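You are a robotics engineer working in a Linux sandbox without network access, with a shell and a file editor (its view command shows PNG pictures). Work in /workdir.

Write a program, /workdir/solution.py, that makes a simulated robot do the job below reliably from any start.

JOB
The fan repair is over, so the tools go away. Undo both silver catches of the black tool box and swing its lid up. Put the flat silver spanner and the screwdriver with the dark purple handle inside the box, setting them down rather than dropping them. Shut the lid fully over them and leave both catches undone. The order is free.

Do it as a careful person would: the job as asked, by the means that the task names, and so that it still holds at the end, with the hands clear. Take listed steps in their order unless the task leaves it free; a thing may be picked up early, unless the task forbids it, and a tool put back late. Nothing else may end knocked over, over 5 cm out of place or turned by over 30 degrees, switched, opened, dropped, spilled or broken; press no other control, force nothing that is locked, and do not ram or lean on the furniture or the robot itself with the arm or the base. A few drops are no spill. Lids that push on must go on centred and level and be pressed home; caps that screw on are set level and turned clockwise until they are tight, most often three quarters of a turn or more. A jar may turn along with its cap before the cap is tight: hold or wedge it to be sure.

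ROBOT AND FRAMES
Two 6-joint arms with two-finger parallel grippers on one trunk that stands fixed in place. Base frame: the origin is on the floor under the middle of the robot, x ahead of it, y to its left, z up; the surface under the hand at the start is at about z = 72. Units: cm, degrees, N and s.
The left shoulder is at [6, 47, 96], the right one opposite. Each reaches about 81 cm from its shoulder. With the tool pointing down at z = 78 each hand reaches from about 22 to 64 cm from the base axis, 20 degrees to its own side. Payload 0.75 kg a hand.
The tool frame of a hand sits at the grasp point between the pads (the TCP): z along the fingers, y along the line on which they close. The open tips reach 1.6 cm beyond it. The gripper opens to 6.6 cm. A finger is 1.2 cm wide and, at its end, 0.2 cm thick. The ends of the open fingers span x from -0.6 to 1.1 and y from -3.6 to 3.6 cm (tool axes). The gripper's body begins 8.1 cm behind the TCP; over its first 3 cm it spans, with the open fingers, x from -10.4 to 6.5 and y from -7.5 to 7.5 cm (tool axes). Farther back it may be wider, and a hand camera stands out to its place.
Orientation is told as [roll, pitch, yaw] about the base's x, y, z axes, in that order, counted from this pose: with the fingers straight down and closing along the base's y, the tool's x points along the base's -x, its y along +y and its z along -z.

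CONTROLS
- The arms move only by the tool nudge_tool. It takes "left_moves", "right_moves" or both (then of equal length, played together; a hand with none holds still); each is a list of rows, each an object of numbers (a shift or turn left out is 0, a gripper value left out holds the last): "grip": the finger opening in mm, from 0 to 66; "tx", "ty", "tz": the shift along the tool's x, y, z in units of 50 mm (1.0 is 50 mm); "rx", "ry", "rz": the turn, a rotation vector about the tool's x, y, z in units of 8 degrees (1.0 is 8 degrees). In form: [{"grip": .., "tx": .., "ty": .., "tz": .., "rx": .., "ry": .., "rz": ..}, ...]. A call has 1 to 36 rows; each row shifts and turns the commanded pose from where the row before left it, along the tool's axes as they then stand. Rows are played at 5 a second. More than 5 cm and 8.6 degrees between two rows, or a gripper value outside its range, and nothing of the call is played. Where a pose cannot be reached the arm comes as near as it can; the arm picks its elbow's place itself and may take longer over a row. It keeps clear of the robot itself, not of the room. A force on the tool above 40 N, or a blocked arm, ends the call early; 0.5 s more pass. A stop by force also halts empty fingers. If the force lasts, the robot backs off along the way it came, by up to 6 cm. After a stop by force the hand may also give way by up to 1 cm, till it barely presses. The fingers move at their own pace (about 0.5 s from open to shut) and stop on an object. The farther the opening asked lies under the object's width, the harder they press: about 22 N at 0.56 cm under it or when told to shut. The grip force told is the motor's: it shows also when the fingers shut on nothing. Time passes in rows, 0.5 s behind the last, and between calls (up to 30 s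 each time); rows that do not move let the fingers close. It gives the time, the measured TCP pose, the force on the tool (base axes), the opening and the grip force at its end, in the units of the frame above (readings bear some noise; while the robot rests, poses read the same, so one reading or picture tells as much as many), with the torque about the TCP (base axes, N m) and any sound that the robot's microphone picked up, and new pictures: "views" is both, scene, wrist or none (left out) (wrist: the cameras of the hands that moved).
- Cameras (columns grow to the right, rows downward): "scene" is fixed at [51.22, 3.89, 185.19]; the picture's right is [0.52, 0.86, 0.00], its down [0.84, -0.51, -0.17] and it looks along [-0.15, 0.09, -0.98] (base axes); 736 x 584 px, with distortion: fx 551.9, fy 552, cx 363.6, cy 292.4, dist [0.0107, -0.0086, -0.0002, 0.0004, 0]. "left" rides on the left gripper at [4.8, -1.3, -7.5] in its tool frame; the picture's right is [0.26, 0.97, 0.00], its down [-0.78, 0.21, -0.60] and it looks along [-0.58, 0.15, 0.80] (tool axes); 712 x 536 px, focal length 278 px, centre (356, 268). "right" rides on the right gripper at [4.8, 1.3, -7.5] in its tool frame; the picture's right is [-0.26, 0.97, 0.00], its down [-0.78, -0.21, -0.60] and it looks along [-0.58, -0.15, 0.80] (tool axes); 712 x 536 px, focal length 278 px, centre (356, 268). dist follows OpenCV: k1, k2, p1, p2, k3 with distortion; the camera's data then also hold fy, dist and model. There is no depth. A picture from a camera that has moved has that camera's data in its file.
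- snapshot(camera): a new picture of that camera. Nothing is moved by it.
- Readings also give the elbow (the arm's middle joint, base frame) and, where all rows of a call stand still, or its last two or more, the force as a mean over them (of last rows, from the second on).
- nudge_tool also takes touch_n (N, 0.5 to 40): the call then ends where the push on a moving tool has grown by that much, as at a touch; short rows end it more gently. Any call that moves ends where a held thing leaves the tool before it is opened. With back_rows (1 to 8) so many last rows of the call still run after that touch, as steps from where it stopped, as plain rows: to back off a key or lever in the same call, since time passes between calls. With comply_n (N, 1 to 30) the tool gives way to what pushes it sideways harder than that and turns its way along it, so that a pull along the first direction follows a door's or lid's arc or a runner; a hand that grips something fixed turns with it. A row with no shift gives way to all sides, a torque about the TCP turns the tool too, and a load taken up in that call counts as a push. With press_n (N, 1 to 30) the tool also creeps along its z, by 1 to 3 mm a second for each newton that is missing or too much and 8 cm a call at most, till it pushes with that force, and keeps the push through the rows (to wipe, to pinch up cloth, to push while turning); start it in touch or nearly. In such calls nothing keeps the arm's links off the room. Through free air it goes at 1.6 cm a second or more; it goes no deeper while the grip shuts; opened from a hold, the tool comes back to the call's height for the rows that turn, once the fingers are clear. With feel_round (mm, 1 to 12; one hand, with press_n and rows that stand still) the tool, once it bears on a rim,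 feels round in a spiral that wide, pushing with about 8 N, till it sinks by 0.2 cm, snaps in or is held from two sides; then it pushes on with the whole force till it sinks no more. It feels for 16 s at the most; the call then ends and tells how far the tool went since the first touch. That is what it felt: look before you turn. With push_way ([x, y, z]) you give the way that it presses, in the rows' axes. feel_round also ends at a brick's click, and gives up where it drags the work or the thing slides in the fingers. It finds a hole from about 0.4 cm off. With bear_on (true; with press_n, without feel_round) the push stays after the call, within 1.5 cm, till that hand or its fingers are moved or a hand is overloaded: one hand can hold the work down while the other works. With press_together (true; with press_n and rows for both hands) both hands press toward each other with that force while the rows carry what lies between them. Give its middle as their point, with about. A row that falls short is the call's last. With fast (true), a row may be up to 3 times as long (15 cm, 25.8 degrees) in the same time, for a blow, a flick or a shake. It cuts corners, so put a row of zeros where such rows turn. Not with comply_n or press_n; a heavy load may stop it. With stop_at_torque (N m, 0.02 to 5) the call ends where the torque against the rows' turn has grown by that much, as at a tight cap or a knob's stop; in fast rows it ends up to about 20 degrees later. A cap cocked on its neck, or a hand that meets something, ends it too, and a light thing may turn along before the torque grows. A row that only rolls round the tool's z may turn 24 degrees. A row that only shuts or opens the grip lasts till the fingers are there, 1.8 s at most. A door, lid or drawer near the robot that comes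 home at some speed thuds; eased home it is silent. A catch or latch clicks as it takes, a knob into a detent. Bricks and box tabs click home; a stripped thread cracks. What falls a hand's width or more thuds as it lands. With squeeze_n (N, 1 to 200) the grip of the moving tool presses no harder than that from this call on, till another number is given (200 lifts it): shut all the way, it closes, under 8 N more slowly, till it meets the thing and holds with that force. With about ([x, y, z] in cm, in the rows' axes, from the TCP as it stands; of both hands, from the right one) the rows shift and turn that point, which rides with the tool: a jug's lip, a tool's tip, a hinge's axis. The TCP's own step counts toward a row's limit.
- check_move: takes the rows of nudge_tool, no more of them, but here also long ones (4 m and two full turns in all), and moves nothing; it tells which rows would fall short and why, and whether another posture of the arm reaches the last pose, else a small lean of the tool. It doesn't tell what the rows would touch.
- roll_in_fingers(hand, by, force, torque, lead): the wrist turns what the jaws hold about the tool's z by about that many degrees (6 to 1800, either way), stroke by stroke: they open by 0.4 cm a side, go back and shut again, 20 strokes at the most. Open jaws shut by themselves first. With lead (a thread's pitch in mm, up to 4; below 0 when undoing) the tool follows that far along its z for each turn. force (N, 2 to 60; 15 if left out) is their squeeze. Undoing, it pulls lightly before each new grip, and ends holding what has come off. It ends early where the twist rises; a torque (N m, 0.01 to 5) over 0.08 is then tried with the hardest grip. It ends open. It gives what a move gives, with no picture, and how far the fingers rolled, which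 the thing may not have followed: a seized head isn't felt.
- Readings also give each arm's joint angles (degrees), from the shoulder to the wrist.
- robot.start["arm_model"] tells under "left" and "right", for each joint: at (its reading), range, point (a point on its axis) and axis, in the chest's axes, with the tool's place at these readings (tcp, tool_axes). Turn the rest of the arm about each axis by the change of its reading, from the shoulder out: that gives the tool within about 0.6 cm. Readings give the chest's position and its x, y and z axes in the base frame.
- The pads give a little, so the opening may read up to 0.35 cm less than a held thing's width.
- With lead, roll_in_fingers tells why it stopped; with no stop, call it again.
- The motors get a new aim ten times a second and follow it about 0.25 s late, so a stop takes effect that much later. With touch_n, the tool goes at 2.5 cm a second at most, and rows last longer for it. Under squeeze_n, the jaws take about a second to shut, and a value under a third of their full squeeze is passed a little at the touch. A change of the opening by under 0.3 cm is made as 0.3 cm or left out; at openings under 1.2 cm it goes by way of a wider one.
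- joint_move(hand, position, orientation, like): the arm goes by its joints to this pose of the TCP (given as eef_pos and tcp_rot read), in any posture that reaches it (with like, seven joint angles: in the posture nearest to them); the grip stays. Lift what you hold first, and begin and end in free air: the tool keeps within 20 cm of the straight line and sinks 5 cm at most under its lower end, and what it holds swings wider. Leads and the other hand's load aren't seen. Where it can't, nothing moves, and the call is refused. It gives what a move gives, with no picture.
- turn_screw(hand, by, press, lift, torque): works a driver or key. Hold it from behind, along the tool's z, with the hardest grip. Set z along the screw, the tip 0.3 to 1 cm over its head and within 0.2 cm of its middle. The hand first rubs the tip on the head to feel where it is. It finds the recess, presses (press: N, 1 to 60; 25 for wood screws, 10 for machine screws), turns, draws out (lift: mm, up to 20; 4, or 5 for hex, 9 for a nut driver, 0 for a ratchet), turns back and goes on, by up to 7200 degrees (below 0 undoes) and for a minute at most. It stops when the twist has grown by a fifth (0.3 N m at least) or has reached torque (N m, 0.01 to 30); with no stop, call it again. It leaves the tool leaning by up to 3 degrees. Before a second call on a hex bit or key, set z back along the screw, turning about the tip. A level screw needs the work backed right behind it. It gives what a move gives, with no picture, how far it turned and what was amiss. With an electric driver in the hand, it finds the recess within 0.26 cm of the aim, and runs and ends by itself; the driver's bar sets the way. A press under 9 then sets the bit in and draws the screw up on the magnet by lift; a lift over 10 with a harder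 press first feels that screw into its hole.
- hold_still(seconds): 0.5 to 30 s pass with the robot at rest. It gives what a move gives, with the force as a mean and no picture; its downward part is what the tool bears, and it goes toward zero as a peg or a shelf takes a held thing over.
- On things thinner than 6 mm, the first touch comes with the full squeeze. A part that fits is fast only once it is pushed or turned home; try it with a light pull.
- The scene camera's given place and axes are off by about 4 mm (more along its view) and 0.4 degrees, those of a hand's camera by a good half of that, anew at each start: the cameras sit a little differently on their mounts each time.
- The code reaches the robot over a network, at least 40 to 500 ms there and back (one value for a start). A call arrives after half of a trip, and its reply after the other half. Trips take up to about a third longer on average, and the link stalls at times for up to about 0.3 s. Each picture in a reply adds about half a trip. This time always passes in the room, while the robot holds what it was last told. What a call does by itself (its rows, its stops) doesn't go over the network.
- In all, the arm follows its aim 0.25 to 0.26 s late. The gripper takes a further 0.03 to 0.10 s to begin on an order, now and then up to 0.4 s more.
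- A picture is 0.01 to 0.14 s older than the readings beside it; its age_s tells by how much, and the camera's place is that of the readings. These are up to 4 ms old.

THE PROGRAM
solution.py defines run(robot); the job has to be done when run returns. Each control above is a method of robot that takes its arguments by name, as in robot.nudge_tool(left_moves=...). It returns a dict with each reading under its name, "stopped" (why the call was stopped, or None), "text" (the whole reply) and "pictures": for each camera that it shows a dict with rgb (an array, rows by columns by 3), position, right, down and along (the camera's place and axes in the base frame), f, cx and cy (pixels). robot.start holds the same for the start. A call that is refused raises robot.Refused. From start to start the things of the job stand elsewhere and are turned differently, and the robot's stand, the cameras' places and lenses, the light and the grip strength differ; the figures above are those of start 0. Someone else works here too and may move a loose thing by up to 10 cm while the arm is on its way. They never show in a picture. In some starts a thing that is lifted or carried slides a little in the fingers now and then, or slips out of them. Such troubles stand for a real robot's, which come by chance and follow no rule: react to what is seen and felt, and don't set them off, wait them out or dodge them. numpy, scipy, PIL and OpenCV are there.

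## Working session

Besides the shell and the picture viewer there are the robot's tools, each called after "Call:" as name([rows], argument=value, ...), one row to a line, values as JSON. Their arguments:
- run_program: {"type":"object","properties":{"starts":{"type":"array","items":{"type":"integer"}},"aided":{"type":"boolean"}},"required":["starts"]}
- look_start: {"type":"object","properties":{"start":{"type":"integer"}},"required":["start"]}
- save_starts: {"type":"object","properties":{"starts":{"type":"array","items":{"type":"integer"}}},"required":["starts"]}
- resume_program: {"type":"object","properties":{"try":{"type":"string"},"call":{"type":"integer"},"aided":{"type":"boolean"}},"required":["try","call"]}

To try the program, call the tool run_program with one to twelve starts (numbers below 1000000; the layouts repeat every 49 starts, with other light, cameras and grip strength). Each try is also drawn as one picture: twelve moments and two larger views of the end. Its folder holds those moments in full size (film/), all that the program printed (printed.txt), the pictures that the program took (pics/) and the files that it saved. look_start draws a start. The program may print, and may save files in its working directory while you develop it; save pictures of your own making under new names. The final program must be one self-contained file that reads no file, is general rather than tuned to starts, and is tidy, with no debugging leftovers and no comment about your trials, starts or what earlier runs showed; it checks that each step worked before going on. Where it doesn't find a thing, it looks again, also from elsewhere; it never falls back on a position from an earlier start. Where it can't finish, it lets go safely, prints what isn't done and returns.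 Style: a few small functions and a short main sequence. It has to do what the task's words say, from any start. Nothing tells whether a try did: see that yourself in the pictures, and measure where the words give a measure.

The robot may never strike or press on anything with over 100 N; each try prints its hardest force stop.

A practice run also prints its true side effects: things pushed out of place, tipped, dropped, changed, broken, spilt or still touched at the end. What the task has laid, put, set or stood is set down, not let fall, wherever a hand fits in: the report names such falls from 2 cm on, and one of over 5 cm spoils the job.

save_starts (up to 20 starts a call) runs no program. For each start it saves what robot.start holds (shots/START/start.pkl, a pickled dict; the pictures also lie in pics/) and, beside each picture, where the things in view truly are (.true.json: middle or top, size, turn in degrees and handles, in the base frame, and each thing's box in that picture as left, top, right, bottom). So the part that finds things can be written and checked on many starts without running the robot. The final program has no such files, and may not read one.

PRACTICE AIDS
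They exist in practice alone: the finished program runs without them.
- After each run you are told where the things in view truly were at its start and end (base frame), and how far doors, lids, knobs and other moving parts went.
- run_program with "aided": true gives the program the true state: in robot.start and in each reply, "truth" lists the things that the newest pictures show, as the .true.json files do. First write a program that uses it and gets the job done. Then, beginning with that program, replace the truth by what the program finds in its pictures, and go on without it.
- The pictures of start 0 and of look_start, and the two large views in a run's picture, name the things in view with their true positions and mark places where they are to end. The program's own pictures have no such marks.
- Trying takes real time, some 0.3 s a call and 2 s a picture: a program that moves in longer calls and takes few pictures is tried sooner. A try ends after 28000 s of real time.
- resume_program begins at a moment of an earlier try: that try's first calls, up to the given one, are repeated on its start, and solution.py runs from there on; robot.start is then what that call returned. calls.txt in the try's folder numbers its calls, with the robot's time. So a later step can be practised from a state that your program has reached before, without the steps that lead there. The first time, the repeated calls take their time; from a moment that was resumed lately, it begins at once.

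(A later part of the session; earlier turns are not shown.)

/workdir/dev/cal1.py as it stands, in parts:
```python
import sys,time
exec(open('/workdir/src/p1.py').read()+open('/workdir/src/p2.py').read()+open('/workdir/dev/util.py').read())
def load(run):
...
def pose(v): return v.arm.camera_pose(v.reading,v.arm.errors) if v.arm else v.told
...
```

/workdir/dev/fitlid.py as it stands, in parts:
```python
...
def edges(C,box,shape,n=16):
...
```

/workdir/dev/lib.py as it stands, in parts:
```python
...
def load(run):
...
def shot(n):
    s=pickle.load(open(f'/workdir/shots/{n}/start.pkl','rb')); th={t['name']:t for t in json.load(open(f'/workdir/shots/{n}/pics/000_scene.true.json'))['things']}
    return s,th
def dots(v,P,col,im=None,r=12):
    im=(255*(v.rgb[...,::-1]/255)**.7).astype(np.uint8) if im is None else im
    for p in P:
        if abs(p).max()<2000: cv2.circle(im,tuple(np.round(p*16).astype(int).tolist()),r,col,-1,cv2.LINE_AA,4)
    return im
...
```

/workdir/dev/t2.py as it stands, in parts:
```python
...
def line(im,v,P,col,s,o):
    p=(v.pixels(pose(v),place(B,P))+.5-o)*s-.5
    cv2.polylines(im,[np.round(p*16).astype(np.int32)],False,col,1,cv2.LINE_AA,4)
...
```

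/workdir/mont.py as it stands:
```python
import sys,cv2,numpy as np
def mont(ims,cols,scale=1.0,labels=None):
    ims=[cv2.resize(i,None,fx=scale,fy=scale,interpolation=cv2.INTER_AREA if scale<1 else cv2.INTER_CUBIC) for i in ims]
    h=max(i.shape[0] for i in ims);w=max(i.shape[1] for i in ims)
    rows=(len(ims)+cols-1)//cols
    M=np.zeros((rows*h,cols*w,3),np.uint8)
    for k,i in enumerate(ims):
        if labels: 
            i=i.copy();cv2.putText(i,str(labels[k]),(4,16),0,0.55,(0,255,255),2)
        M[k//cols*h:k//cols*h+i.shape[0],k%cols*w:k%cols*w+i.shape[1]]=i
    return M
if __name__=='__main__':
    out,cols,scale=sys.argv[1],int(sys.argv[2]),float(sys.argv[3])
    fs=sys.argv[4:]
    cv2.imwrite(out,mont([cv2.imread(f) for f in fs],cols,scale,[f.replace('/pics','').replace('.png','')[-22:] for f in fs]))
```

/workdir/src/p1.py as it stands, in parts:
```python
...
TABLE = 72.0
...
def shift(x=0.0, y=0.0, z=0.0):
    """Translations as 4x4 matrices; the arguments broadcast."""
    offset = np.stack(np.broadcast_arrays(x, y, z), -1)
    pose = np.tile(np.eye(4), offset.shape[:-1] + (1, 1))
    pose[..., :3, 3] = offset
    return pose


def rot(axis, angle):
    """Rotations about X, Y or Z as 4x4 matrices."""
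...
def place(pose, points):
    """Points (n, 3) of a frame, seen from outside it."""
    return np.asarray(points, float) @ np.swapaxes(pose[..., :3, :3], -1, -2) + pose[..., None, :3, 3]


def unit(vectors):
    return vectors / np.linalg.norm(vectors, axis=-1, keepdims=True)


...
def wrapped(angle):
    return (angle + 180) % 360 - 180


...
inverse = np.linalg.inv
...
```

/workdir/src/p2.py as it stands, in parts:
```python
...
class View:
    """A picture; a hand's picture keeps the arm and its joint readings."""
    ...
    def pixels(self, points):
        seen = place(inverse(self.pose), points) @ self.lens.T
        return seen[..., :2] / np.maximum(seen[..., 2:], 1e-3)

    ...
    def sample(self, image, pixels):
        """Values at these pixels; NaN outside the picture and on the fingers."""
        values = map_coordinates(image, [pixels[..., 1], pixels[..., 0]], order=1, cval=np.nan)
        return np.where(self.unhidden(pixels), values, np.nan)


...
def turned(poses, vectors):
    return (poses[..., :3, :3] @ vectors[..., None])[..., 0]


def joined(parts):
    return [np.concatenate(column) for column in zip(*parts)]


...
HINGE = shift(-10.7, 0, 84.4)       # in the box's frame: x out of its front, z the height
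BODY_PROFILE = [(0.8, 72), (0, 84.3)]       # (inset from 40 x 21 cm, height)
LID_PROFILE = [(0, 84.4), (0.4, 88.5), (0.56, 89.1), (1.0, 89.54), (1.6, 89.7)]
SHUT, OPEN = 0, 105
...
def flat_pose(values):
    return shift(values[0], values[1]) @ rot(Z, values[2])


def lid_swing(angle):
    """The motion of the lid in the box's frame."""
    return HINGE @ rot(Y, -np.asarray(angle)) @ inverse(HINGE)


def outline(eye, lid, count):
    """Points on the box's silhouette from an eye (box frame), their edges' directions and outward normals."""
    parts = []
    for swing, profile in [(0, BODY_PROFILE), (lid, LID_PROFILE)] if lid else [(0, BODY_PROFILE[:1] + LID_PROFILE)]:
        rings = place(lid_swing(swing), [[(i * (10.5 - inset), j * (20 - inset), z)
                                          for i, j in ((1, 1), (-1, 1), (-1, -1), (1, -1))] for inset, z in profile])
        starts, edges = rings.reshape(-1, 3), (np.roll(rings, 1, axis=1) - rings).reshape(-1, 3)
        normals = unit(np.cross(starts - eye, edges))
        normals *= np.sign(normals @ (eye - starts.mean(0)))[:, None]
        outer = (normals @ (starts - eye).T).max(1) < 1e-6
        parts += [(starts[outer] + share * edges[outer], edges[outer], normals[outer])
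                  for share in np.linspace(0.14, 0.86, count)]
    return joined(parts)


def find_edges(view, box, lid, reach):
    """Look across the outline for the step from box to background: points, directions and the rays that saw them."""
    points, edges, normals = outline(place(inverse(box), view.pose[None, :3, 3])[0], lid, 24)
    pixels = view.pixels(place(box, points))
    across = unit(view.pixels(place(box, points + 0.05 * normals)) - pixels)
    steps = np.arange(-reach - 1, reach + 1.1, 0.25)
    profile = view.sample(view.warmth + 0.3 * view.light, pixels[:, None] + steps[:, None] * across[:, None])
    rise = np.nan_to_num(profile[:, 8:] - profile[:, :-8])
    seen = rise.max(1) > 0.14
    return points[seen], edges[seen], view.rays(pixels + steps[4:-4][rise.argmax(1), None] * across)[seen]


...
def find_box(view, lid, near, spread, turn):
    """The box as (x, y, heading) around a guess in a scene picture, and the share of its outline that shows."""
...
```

View /workdir/v/a.png

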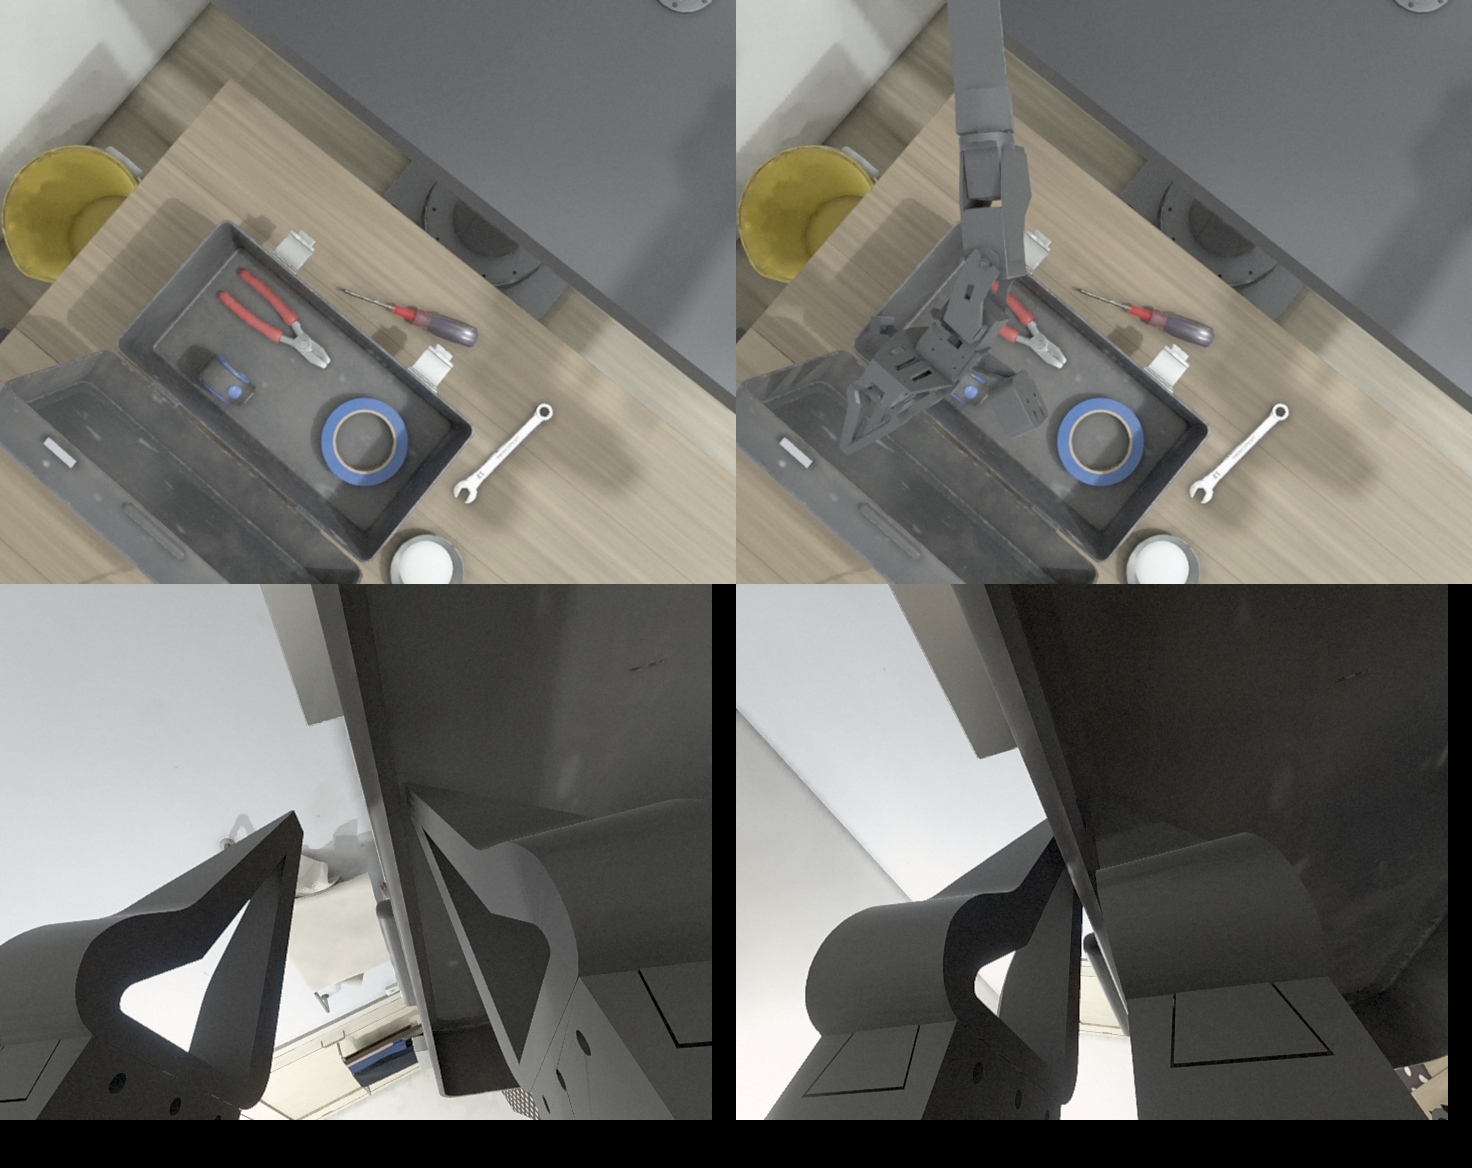

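```bash
cd /workdir; cat >> dev/lib.py <<'E'
def pic(f):
    d=json.load(open(f[:-4]+'.json')); d['rgb']=cv2.imread(f)[...,::-1].copy(); return d
def st(f): return pickle.load(open(f,'rb'))[0]
def sview(f,s):
    v=View(pic(f)); v.pose=s['scene_pose']; return v
E
python - <<'E'
s=open('src/p2.py').read()
a=s.index('def outline'); b=s.index('def find_edges')
s=s[:a]+'''def outline(eye, lid, count):
    """Points on the box's silhouette from an eye (box frame), their edges' directions and outward normals."""
    parts = []
    for swing, profile in [(0, BODY_PROFILE), (lid, LID_PROFILE)] if lid else [(0, BODY_PROFILE[:1] + LID_PROFILE)]:
        rings = place(lid_swing(swing), [[(i * (10.5 - inset), j * (20 - inset), z)
                                          for i, j in ((1, 1), (-1, 1), (-1, -1), (1, -1))] for inset, z in profile])
        pairs = [(rings, np.roll(rings, 1, axis=1)), (rings[:-1], rings[1:])]
        starts, ends = joined([(first.reshape(-1, 3), second.reshape(-1, 3)) for first, second in pairs])
        normals = unit(np.cross(starts - eye, ends - starts))
        normals *= np.sign(normals @ (eye - starts.mean(0)))[:, None]
        outer = ((normals @ (starts - eye).T).max(1) < 1e-6) & (np.linalg.norm(ends - starts, axis=1) > 15)
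        parts.append(joined([((starts + share * (ends - starts))[outer], (ends - starts)[outer], normals[outer])
                             for share in np.linspace(0.14, 0.86, count)]))
    if lid:
        parts = [[column[((own[0] - eye) @ other[2].T).max(1) > 2] for column in own] for own, other in (parts, parts[::-1])]
    return joined(parts)


'''+s[b:]
# the short edges never count, so only the rings are needed
s=s.replace('''        pairs = [(rings, np.roll(rings, 1, axis=1)), (rings[:-1], rings[1:])]
        starts, ends = joined([(first.reshape(-1, 3), second.reshape(-1, 3)) for first, second in pairs])
        normals = unit(np.cross(starts - eye, ends - starts))
''','''        starts, edges = rings.reshape(-1, 3), (np.roll(rings, 1, axis=1) - rings).reshape(-1, 3)
        normals = unit(np.cross(starts - eye, edges))
''').replace('''        outer = ((normals @ (starts - eye).T).max(1) < 1e-6) & (np.linalg.norm(ends - starts, axis=1) > 15)
        parts.append(joined([((starts + share * (ends - starts))[outer], (ends - starts)[outer], normals[outer])
''','''        outer = (normals @ (starts - eye).T).max(1) < 1e-6
        parts.append(joined([((starts + share * edges)[outer], edges[outer], normals[outer])
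''')
open('src/p2.py','w').write(s)
E
cat > dev/t11.py <<'E'
exec(open('/workdir/dev/lib.py').read())
s=st('runs/016_start4/s105.pkl')
for f in ('131','133','141'):
    v=sview(f'runs/016_start4/pics/{f}_scene.png',s); print(find_box(v,OPEN,s['home'],12,30),find_box(v,SHUT,s['home'],12,30))
v=sview(f'runs/016_start4/pics/131_scene.png',s)
box=np.array([50.23,-5.36,179.3]); B=flat_pose(box)
p,e,n=outline(place(inverse(B),v.pose[None,:3,3])[0],OPEN,24)
im=dots(v,v.pixels(place(B,p)),(0,0,255))
p2,e,r=find_edges(v,B,OPEN,4); px=(r@v.lens.T); im=dots(v,px[:,:2]/px[:,2:],(0,255,0),im,8)
cv2.imwrite('v/a.png',cv2.resize(im[180:,:520],None,fx=3,fy=3,interpolation=cv2.INTER_CUBIC))
E
python dev/t11.py
```

```text
(array([ 50.76,  -5.88, 179.6 ]), np.float32(0.73795164)) (array([ 50.31,  -4.65, 181.62]), np.float32(0.59056383))
(array([ 50.57,  -5.88, 179.95]), np.float32(0.714138)) (array([ 50.77,  -6.13, 178.96]), np.float32(0.5646882))
(array([ 50.4 ,  -5.86, 180.08]), np.float32(0.71653223)) (array([ 50.47,  -4.63, 182.21]), np.float32(0.5612843))
```

View /workdir/v/a.png

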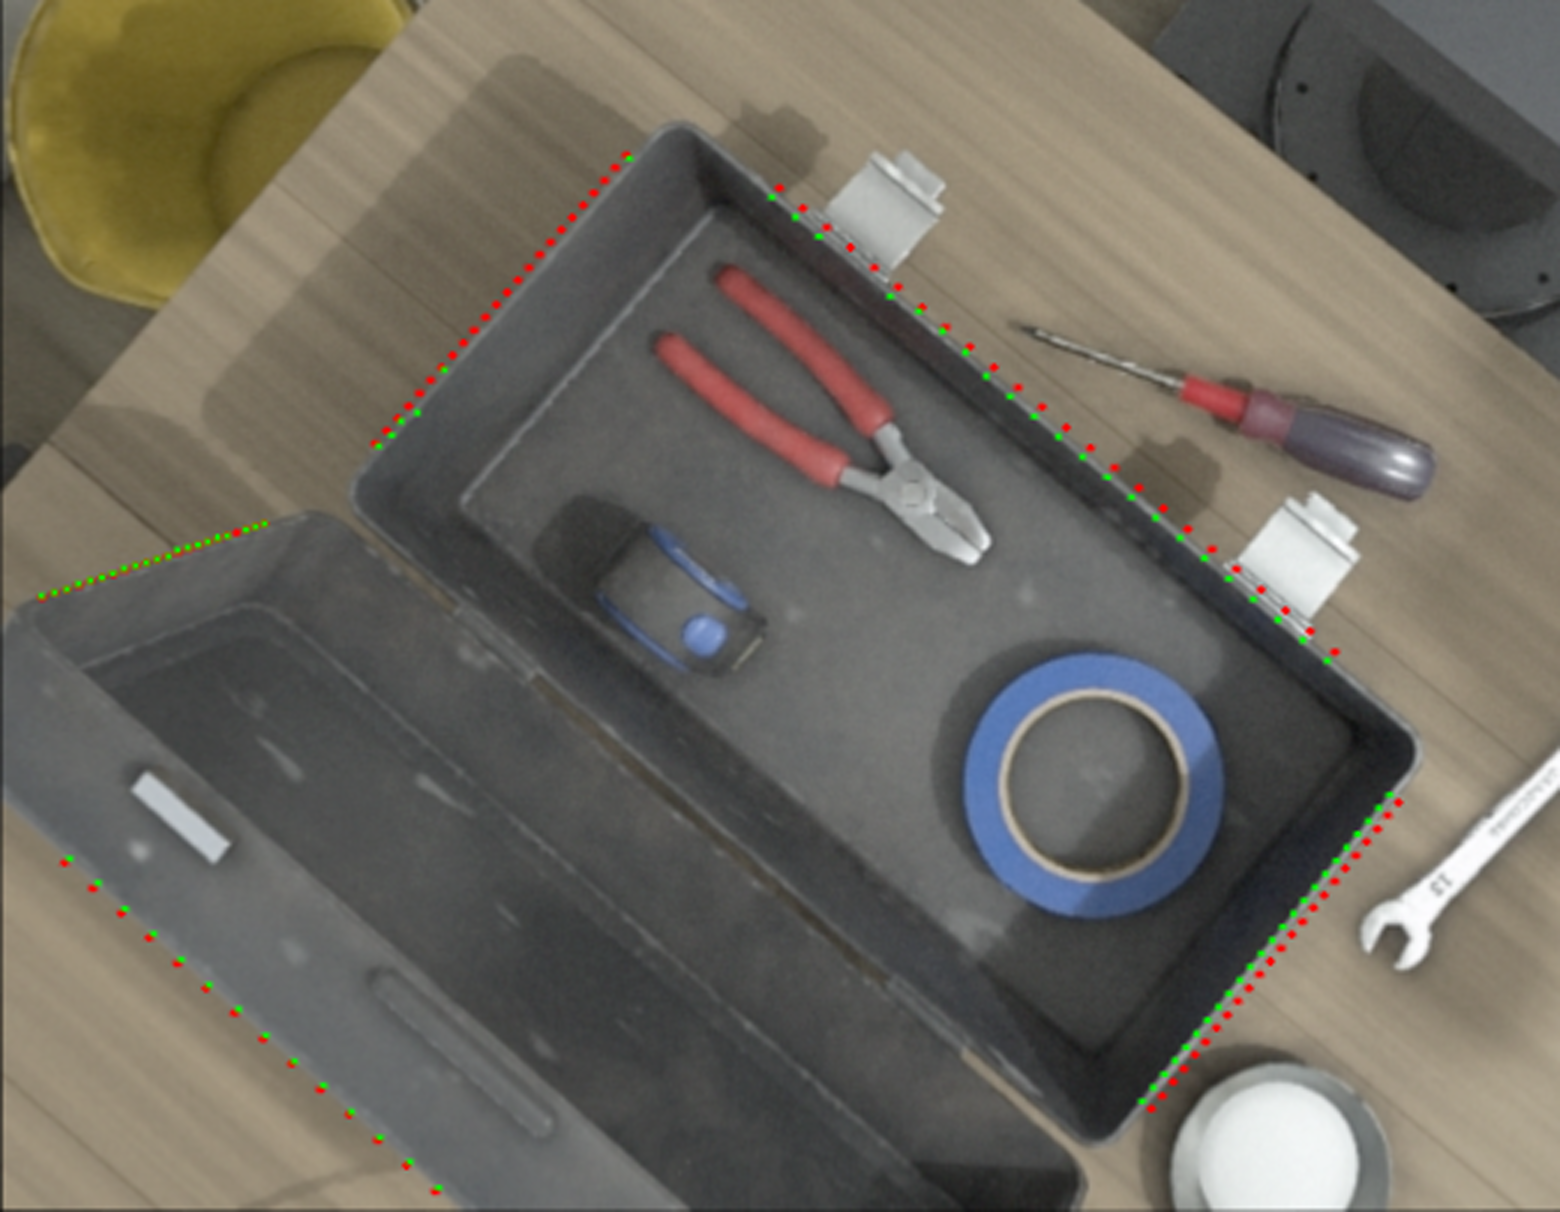

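```bash
cd /workdir; cat > dev/t12.py <<'E'
exec(open('/workdir/dev/lib.py').read())
s=st('runs/016_start4/s105.pkl'); v=sview(f'runs/016_start4/pics/131_scene.png',s)
print((inverse(v.told)@v.pose)[:3,3])
def sizes(v,box,lid):
    B=flat_pose(box); p,e,r=find_edges(v,B,lid,4); cam=inverse(B)@v.pose
    d=turned(cam,r); hit=cam[:3,3]+d*((p[:,2]-cam[2,3])/d[:,2])[:,None]
    o=[]
    for ax,sg in ((0,1),(0,-1),(1,1),(1,-1)):
        m=(abs(e[:,ax])<1e-6)&(abs(e[:,2])<1e-6)&(p[:,ax]*sg>0)&(abs(p[:,ax])<21)
        o.append((np.median((hit-p)[m,ax]*sg),np.median(p[m,2])) if m.sum()>4 else (np.nan,np.nan))
    return np.array(o)
A=[]
for n in range(40):
    s,th=shot(n); v=View(s['pictures']['scene']); b=np.r_[th['tool box']['centre'][:2],th['tool box']['yaw']-90]
    b,_=find_box(v,SHUT,b,1,0); o=sizes(v,b,SHUT); A.append([o[0,0]+o[1,0],o[2,0]+o[3,0]]); print(n,np.array(A[-1]),o[:,1])
print(np.nanmedian(A,0),np.nanstd(A,0))
s=st('runs/016_start4/s105.pkl')
for f,l,b in (('131',OPEN,[50.23,-5.36,179.3]),('092',SHUT,s['home'])):
    v=sview(f'runs/016_start4/pics/{f}_scene.png',s); print(sizes(v,b,l).T); v.pose=v.told; print(sizes(v,b,l).T)
E
python dev/t12.py 2>&1 | grep -v Warn
```

```text
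[0.01 0.05 0.06]
0 [-0.07  0.09] [88.5 84.4 89.1 84.4]
1 [0.04  nan] [84.4 88.5 89.1  nan]
2 [nan nan] [ nan 89.1  nan 88.5]
3 [nan nan] [ nan 89.1  nan 84.4]
4 [-0.21  0.08] [84.4 88.5 89.1 88.5]
5 [-0.07   nan] [72.  88.5 89.1  nan]
6 [0.03 0.18] [88.5 84.4 84.4 89.1]
7 [nan nan] [ nan 89.1  nan  nan]
8 [0.18 0.29] [88.5 84.4 84.4 89.1]
9 [nan nan] [ nan 89.1  nan 89.1]
10 [-0.16   nan] [88.5 84.4 89.1  nan]
11 [0.1  0.13] [88.5 88.5 88.5 89.1]
12 [0.07 0.35] [88.5 84.4 89.1 84.4]
13 [-0.14  0.25] [84.4 88.5 88.5 89.1]
14 [ 0. nan] [88.5 88.5 89.1  nan]
15 [ 0.1  -0.03] [84.4 88.5 89.1 84.4]
16 [0.13  nan] [88.5 84.4  nan 89.1]
17 [0.14 0.  ] [88.5 88.5 89.1 84.4]
18 [0.1  0.25] [84.4 84.4 84.4 88.5]
19 [-0.02  0.47] [84.4 88.5 88.5 89.1]
20 [0.56 0.42] [84.4 88.5 84.4 89.1]
21 [0.45 0.42] [88.5 84.4 88.5 88.5]
22 [  nan -0.04] [ nan 89.1 89.1 84.4]
23 [nan nan] [ nan 89.1 89.1  nan]
24 [ 0.15 -0.17] [84.4 88.5 84.4 89.1]
25 [0.04 0.43] [84.4 88.5 88.5 88.5]
26 [0.05  nan] [84.4 88.5  nan 89.1]
27 [nan nan] [ nan 89.1 89.1  nan]
28 [-0. nan] [84.4 88.5  nan 89.1]
29 [ nan 0.09] [ nan 89.1 88.5 88.5]
30 [0.58 0.51] [84.4 88.5 88.5 88.5]
31 [  nan -0.54] [ nan 89.1 89.1 84.4]
32 [nan -0.] [ nan 89.1 88.5 88.5]
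33 [0.08  nan] [88.5 84.4 89.1  nan]
34 [0.   0.14] [84.4 89.1 84.4 89.1]
35 [-0.02  0.43] [84.4 88.5 88.5 88.5]
36 [0.53  nan] [84.4 89.1 89.1  nan]
37 [0.11 0.48] [84.4 88.5 89.1 84.4]
38 [0.44 0.25] [72.  89.1 89.1 84.4]
39 [-0.28  0.07] [88.5 84.4 88.5 89.1]
[0.06 0.18] [0.21 0.24]
[[ -0.48  -0.16  -0.18  -0.46]
 [ 84.3  102.58  84.3   84.3 ]]
[[ -0.48  -0.07   0.11  -0.46]
 [ 84.3  102.58  84.3   84.3 ]]
[[-0.21 -0.05  0.03  0.03]
 [84.4  88.5  89.1  88.5 ]]
[[-0.21  0.    0.26 -0.16]
 [84.4  88.5  89.1  88.5 ]]
```

```bash
cd /workdir; sed -i 's/BODY_PROFILE = \[(0.8, 72), (0, 84.3)\]/BODY_PROFILE = [(0.8, 72), (0.35, 84.3)]/' src/p2.py; cat > dev/t13.py <<'E'
exec(open('/workdir/dev/lib.py').read())
ims=[];L=[int(a) for a in sys.argv[1:]]
for n in L:
    s,th=shot(n); v=View(s['pictures']['scene'])
    x,y=np.meshgrid(np.arange(85,10,-.2),np.arange(65,-55,-.2),indexing='ij')
    px=v.pixels(np.stack([x,y,0*x+72],-1)).astype(np.float32)
    im=cv2.remap((255*(v.rgb[...,::-1]/255)**.7).astype(np.uint8),px[...,0],px[...,1],cv2.INTER_LINEAR)
    b=th['tool box']; B=flat_pose((*b['centre'][:2],b['yaw']-90)); c=place(B,[(9.7,19.2,0),(-9.7,19.2,0),(-9.7,-19.2,0),(9.7,-19.2,0)])
    cv2.polylines(im,[np.c_[(65-c[:,1])*5,(85-c[:,0])*5].astype(np.int32)],True,(0,255,255))
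    ims.append(im)
cv2.imwrite('v/a.png',mont(ims,3,1,L))
E
python dev/t13.py 6 12 16 20 24 26 29 30 7
```

```text
(no output)
```

View /workdir/v/a.png

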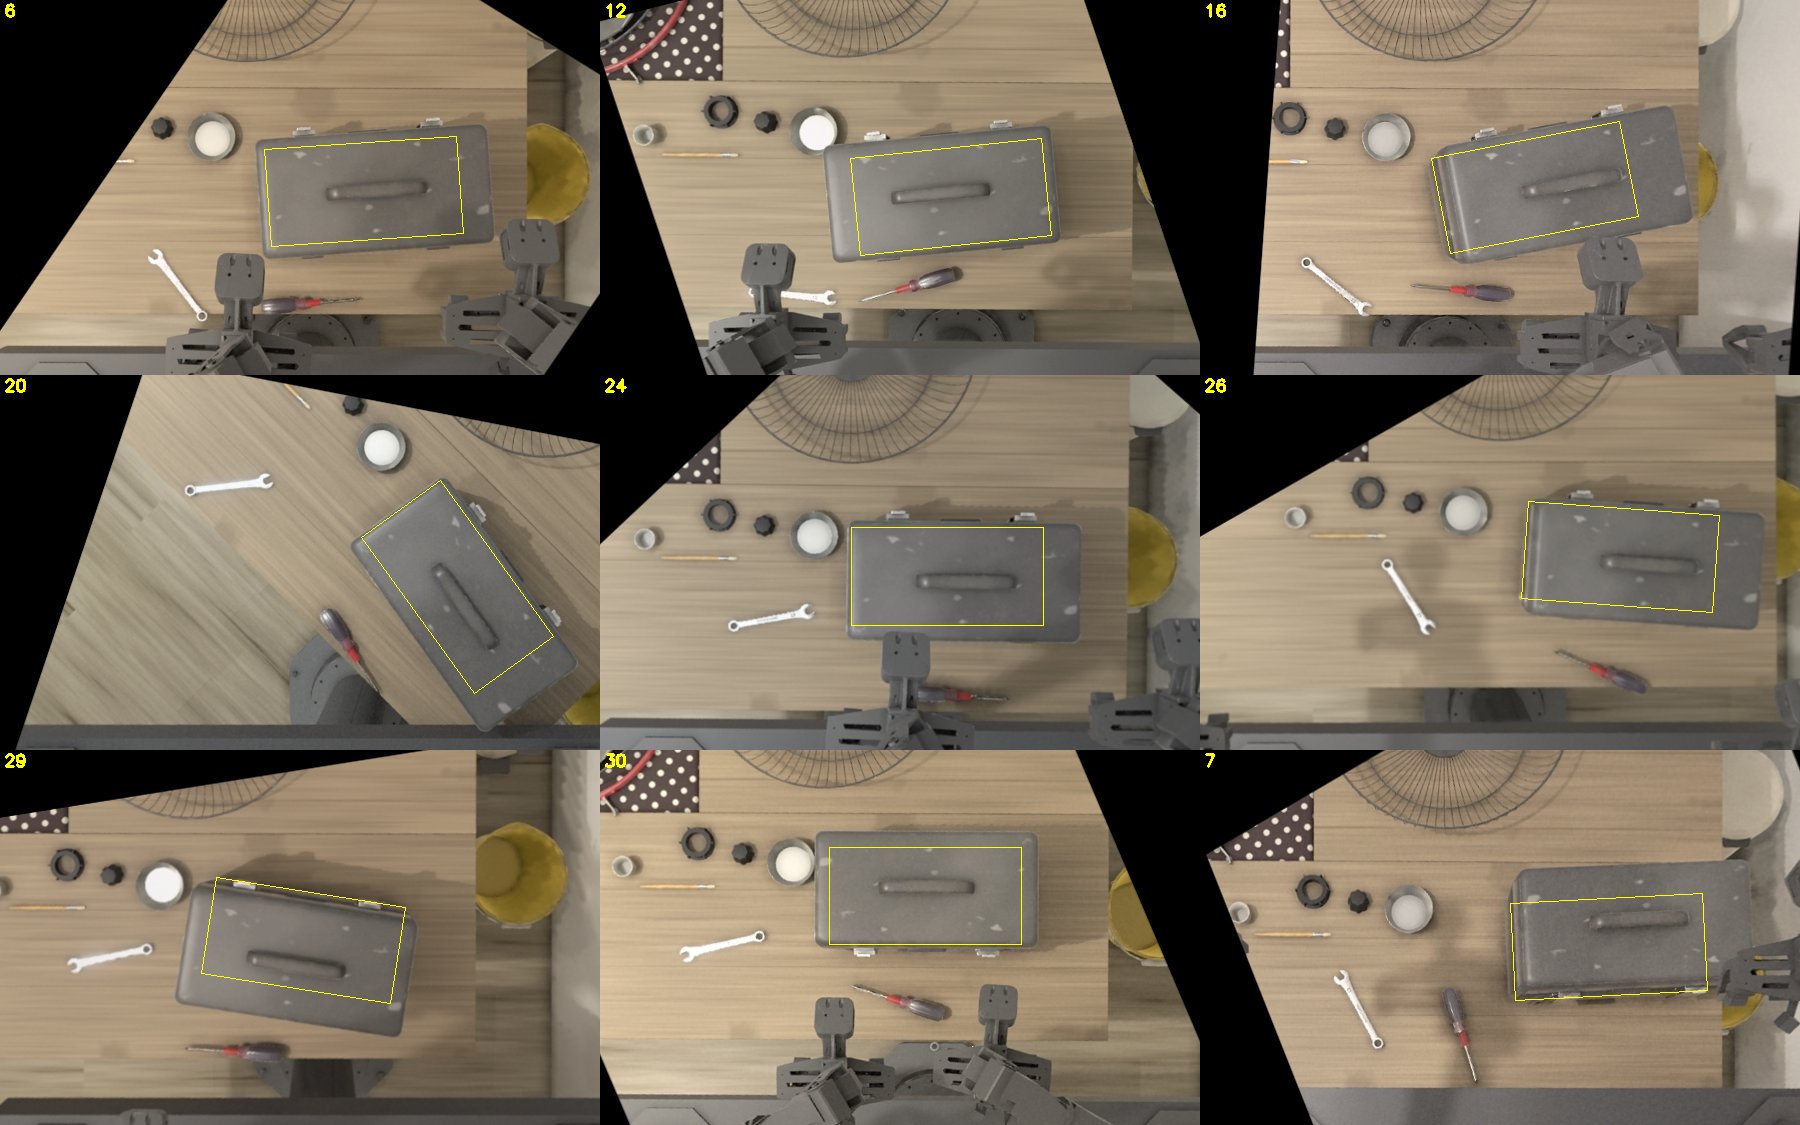

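```bash
cd /workdir; cat > dev/t14.py <<'E'
exec(open('/workdir/dev/lib.py').read())
s,th=shot(4); print(th['spanner'],th['cross-head screwdriver'])
ims=[];prof={}
for name,z in (('spanner',72.6),('cross-head screwdriver',73.5)):
  for n in (4,5,7,8,12,16,20,21,26,29,30,33):
    s,th=shot(n); v=View(s['pictures']['scene']); t=th[name]
    x,y=np.meshgrid(np.arange(-12,12,.05),np.arange(3,-3,-.05))
    px=v.pixels(place(flat_pose((*t['centre'][:2],t['yaw'])),np.stack([x,y,0*x+z],-1))).astype(np.float32)
    im=cv2.remap(v.rgb[...,::-1].copy(),px[...,0],px[...,1],cv2.INTER_CUBIC); im[-6:,::20]=(0,255,255); im[-14:,240]=(0,255,255); ims.append(im)
cv2.imwrite('v/a.png',mont(ims,3,1))
E
python dev/t14.py
```

```text
{'name': 'spanner', 'centre': [39.8, 20.7, 72.4], 'size': [17.4, 3.0, 0.9], 'yaw': -7.0, 'tilt': 1, 'foot_top_z': [71.8, 72.9], 'handles': [[39.9, 20.6, 72.4]], 'box': [453, 403, 552, 503]} {'name': 'cross-head screwdriver', 'centre': [33.6, -0.7, 73.5], 'size': [19.2, 2.6, 3.0], 'yaw': -71.0, 'tilt': 0, 'foot_top_z': [72.0, 75.0], 'box': [339, 288, 479, 347]}
```

View /workdir/v/a.png

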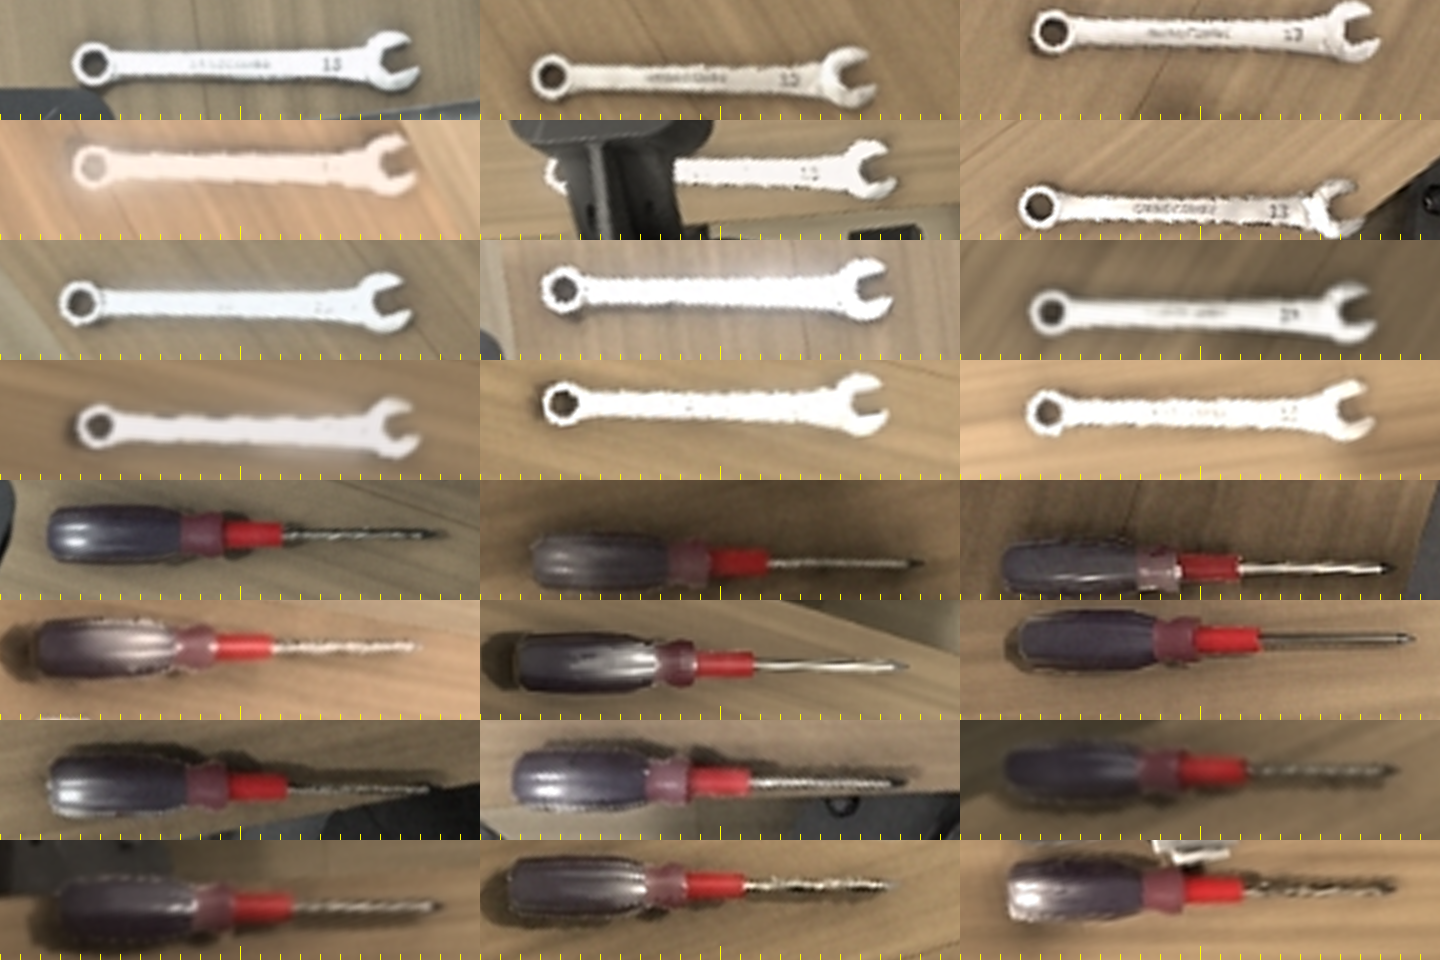

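```bash
cd /workdir; cat > src/p4.py <<'E'
# ---------------------------------------------------------------- finding the tools

CELL = 0.25


def silver(red, green, blue):
    return (red + green + blue) / 3 - 2 * np.maximum(red - blue - 0.15, 0)


def scarlet(red, green, blue):
    return red - np.maximum(green, blue)


def purple(red, green, blue):
    return 6 * np.minimum((red + blue) / 2 - green, 0.3 - (red - green) / 2)


class Tool:
    """A tool along its own x. Stripes (colour, from, to, width) tell its look, balls (x, radius) its shape."""

    def __init__(self, name, height, width, balance, stripes, balls):
        self.name, self.height, self.width, self.balance, self.stripes = name, height, width, balance, stripes
        self.shape = np.array([(x, 0, 0, radius) for x, radius in balls])
        self.spot = None        # where it was last seen: x, y, heading


def tools_to_put_away():
    return [Tool("screwdriver", 1.4, 2.6, -4.5, [(purple, -9, -3.5, 2.6), (scarlet, -0.7, 2, 1.3)],
                 [(-8.3, 1.4), (-6, 1.4), (-4, 1.4), (-2, 1.1), (1, 0.7), (4, 0.4), (7, 0.4), (9.3, 0.4)]),
            Tool("spanner", 0.4, 1.5, 0.0, [(silver, x, x + 4.5, 1.5) for x in (-6.9, -2.4, 2.1)],
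                 [(-7.5, 1.2), (-5, 0.8), (-2.5, 0.8), (0, 0.8), (2.5, 0.8), (5, 0.9), (7.2, 1.5)])]


def top_view(view, frame, reach):
    """Log colours of a square of the frame's xy plane, rows along its y."""
    x, y = np.meshgrid(*[np.arange(-reach, reach + CELL / 2, CELL)] * 2)
    pixels = view.pixels(place(frame, np.stack([x, y, 0 * x], -1)))
    return np.array([view.sample(view.logs[..., channel], pixels) for channel in range(3)])


def find_tool(view, tool, near=(45, 10), reach=55):
    """The likeliest (x, y, heading) of a lying tool, and how well its stripes stand out from both their sides."""
    logs = top_view(view, shift(*near[:2], TABLE + tool.height), reach)
    maps = {colour: colour(*logs) for colour, *_ in tool.stripes}
    maps = {colour: np.nan_to_num(values, nan=np.nanmedian(values)) for colour, values in maps.items()}
    middle, best = reach / CELL, (0.0, None)
    for heading in range(0, 360, 3):
        turn = cv2.getRotationMatrix2D((middle, middle), heading, 1)
        turned_maps = {colour: cv2.warpAffine(values, turn, values.shape, borderMode=cv2.BORDER_REPLICATE)
                       for colour, values in maps.items()}
        score = 1.0
        for colour, start, end, width in tool.stripes:
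            mean = cv2.blur(turned_maps[colour], (round((end - start) / CELL) | 1, round(0.7 * width / CELL) | 1))
            sides = np.maximum(*(np.roll(mean, round(side * (width + 0.4) / CELL), 0) for side in (-1, 1)))
            score = score * np.roll(np.maximum(mean - sides, 0), -round((start + end) / 2 / CELL), 1)
        _, top, _, cell = cv2.minMaxLoc(score)
        if top > best[0]:
            offset = place(rot(Z, heading), [(*CELL * (np.array(cell) - middle), 0)])[0]
            best = top, np.array([near[0] + offset[0], near[1] + offset[1], heading])
    return best[1], best[0] ** (1 / len(tool.stripes))


E
cat > dev/t15.py <<'E'
exec(open('/workdir/dev/lib.py').read())
for n in range(40):
    s,th=shot(n); v=View(s['pictures']['scene']); o=[]; t0=time.time()
    for tool,name in zip(tools_to_put_away(),('cross-head screwdriver','spanner')):
        p,sc=find_tool(v,tool); t=th[name]; T=flat_pose((*t['centre'][:2],t['yaw']))
        e=place(inverse(T),[(*p[:2],0)])[0,:2]; a=wrapped(p[2]-t['yaw'])
        if name=='spanner': a=wrapped(2*a)/2
        # best false alarm: paint over the tool
        v2=View(s['pictures']['scene']); m=np.zeros(v.light.shape,np.uint8); px=v.pixels(place(T,[(-11,0,73),(11,0,73)])).astype(int); cv2.line(m,tuple(px[0].tolist()),tuple(px[1].tolist()),1,36); v2.logs[m>0]=np.nan
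        p2,s2=find_tool(v2,tool)
        o.append('%s %5.1f %5.1f %4.0f sc %.2f false %.2f %s'%(name[-5:],*e,a,sc,s2,p2.round()))
    print(n,*o,round(time.time()-t0,1),sep=' | ')
E
python dev/t15.py
```

```text
0 | river  -0.6  -0.6   -2 sc 0.78 false 0.68 [112.  45. 342.] | anner   0.1  -1.0    0 sc 1.01 false 0.83 [ 75.  55. 150.] | 1.1
1 | river  -0.5  -1.2    1 sc 0.72 false 0.05 [ 12. -33. 129.] | anner  -1.1  -1.0    0 sc 0.95 false 0.40 [-8. 22. 90.] | 1.0
2 | river   0.9  -0.1    2 sc 0.70 false 0.53 [66. 60. 90.] | anner   1.5   0.6   -2 sc 0.77 false 0.67 [ -8.  52. 195.] | 1.0
3 | river   0.3   0.5   -3 sc 0.85 false 0.81 [ 68.  58. 156.] | anner  -0.6  -0.6    0 sc 0.87 false 0.75 [ 78.  53. 333.] | 1.0
4 | river  -0.1   0.3   -4 sc 0.84 false 0.15 [ 43.  18. 339.] | anner  -0.2  -0.1    1 sc 0.68 false 0.41 [ 13.  18. 129.] | 1.0
5 | river -55.5  30.3 -101 sc 0.76 false 0.76 [ 72.  57. 156.] | anner  -0.8  -0.9   -1 sc 1.01 false 0.71 [ 84.  50. 153.] | 1.1
6 | river  -0.8  -0.6   -5 sc 0.76 false 0.10 [ 24.  22. 237.] | anner  -0.3   1.0    0 sc 1.08 false 0.41 [ 9. 22. 24.] | 1.1
7 | river  -0.4  -1.2   -2 sc 0.58 false 0.17 [ 66.  55. 294.] | anner   0.4   1.3   -2 sc 0.97 false 0.48 [ 76. -40.   6.] | 1.1
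8 | river  -0.6   0.7    2 sc 0.52 false 0.18 [ 77.  50. 144.] | anner   0.4   0.5    1 sc 0.78 false 0.65 [ -9.  41. 210.] | 1.1
9 | river  -0.9   0.2    3 sc 0.76 false 0.47 [ 74.  56. 312.] | anner   1.8  -1.0   -2 sc 0.66 false 0.50 [72. 42. 27.] | 1.1
10 | river  -0.5  -0.0    4 sc 0.68 false 0.08 [ 17.  55. 294.] | anner  -0.5   0.4   -1 sc 1.06 false 0.41 [ -9.  55. 276.] | 1.0
11 | river  -0.2  -0.4   -3 sc 0.61 false 0.08 [ 63.  41. 183.] | anner   0.1  -0.4    1 sc 0.55 false 0.44 [-5. 44. 30.] | 1.0
12 | river  36.2 -60.1   49 sc 0.66 false 0.66 [ 74.  56. 156.] | anner   2.3   0.4   -1 sc 0.69 false 0.51 [ 79.  46. 324.] | 1.0
13 | river -56.7  18.6  -90 sc 0.67 false 0.67 [ 72.  57. 156.] | anner  -0.7  -0.3    0 sc 0.54 false 0.46 [ 78.  47. 234.] | 1.0
14 | river  -0.7  -0.7   -2 sc 0.75 false 0.16 [ 70.  44. 171.] | anner  -1.0  -0.6   -1 sc 0.73 false 0.61 [ 85. -40. 186.] | 1.1
15 | river   0.4   0.8   -1 sc 0.80 false 0.08 [36. -9. 30.] | anner  -0.6   0.0   -1 sc 0.75 false 0.30 [ 56.  17. 315.] | 1.0
16 | river   0.6   0.9    0 sc 0.89 false 0.17 [ 77.  48. 351.] | anner  -0.9  -1.6   -1 sc 0.83 false 0.42 [ 71. -43.   3.] | 1.0
17 | river   0.5   0.8   -1 sc 0.73 false 0.08 [43. -4. 42.] | anner   1.3  -0.3    1 sc 0.83 false 0.36 [-1. 17. 93.] | 1.0
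18 | river  -0.6  -0.9   -1 sc 0.66 false 0.18 [ 78.  44. 147.] | anner  -0.5   0.2   -1 sc 0.81 false 0.48 [ 74.  45. 144.] | 0.9
19 | river  -0.2  -0.7   -4 sc 0.65 false 0.43 [ 82.  52. 126.] | anner  28.7 -35.9    5 sc 0.60 false 0.60 [ 74.  68. 102.] | 1.0
20 | river   0.0  -0.2   -4 sc 0.82 false 0.08 [ 17. -38. 315.] | anner  -0.0   0.1   -1 sc 0.73 false 0.19 [ -1.  46. 189.] | 1.0
21 | river  -0.8   0.2   -4 sc 0.65 false 0.56 [ 84.  57. 168.] | anner  38.4  36.6  -73 sc 0.72 false 0.72 [82. 67. 99.] | 1.0
22 | river  -0.5   0.5    3 sc 0.94 false 0.84 [ 72.  57. 156.] | anner -43.7  13.8  -75 sc 1.12 false 1.12 [ 83.  51. 153.] | 1.0
23 | river   0.5   0.3    5 sc 0.88 false 0.17 [ 75.  37. 171.] | anner  -0.3   0.6   -2 sc 0.80 false 0.38 [ 28. -15.  87.] | 1.0
24 | river  -0.4  -0.3   -6 sc 0.66 false 0.17 [ 68.  42. 297.] | anner  -0.8  -0.0   -2 sc 0.90 false 0.50 [ 82. -42. 183.] | 1.0
25 | river   0.0  -0.2    3 sc 0.62 false 0.17 [ 78.  53. 258.] | anner   0.6  -0.3   -1 sc 0.97 false 0.78 [ -7.  31. 228.] | 1.0
26 | river  -0.1   0.4   -1 sc 0.84 false 0.10 [ 62.  31. 195.] | anner  -0.0  -0.8    0 sc 1.17 false 0.37 [ 23. -17. 264.] | 1.0
27 | river   0.9   0.3    4 sc 0.80 false 0.15 [ 77.  44. 147.] | anner  12.6  40.6   -3 sc 1.02 false 1.02 [ 49.  63. 357.] | 1.0
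28 | river   6.8  62.6 -153 sc 0.53 false 0.53 [ 76.  58. 165.] | anner  -0.8  -0.4    0 sc 0.86 false 0.49 [ 78.  52. 327.] | 1.0
29 | river   0.4  -0.5    4 sc 0.72 false 0.21 [ 73.  52. 288.] | anner   0.2  -0.5   -1 sc 0.95 false 0.49 [ 88. -51. 258.] | 1.0
30 | river  -1.0   0.7   -3 sc 0.68 false 0.59 [ 82.  56. 165.] | anner  -0.7   0.9    1 sc 0.97 false 0.71 [ 79.  69. 102.] | 1.0
31 | river  -0.3  -0.2   -2 sc 0.76 false 0.10 [62. 45. 75.] | anner  -3.3  87.3   71 sc 0.41 false 0.41 [ 52. -42. 261.] | 1.0
32 | river  -0.6  -0.4    1 sc 0.53 false 0.42 [ 86.  67. 285.] | anner   7.8 -33.2   11 sc 0.61 false 0.61 [ 1. 61. 78.] | 1.0
33 | river   0.1   0.5   -3 sc 0.74 false 0.10 [ 13. -39. 120.] | anner  -0.1   0.4   -1 sc 0.92 false 0.42 [-6. 54. 90.] | 1.1
34 | river   0.3   0.0    0 sc 0.59 false 0.11 [ 25.  35. 117.] | anner  -1.0   0.3   -2 sc 0.77 false 0.28 [11. 48. 42.] | 1.0
35 | river   0.4  -0.2    2 sc 0.67 false 0.08 [67. 34. 78.] | anner  -0.6  -0.0    0 sc 1.00 false 0.41 [ 26.  10. 270.] | 1.1
36 | river   0.5  -0.2    0 sc 0.84 false 0.06 [ 29.   2. 297.] | anner   1.1  -0.2    1 sc 0.83 false 0.45 [ 51. -45. 177.] | 1.3
37 | river   0.3   0.2   -2 sc 0.85 false 0.10 [ 64.  25. 300.] | anner   0.7   0.3   -1 sc 0.92 false 0.50 [21. 16. 99.] | 1.1
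38 | river  -1.0   0.6    0 sc 0.81 false 0.10 [25. -1. 99.] | anner   1.0   0.4    2 sc 0.90 false 0.44 [-13.  50. 189.] | 1.2
39 | river  -0.3  -0.6    3 sc 0.68 false 0.12 [ 81.  48. 168.] | anner  -0.0  -0.8   -2 sc 0.55 false 0.45 [ 80.  51. 321.] | 1.1
```

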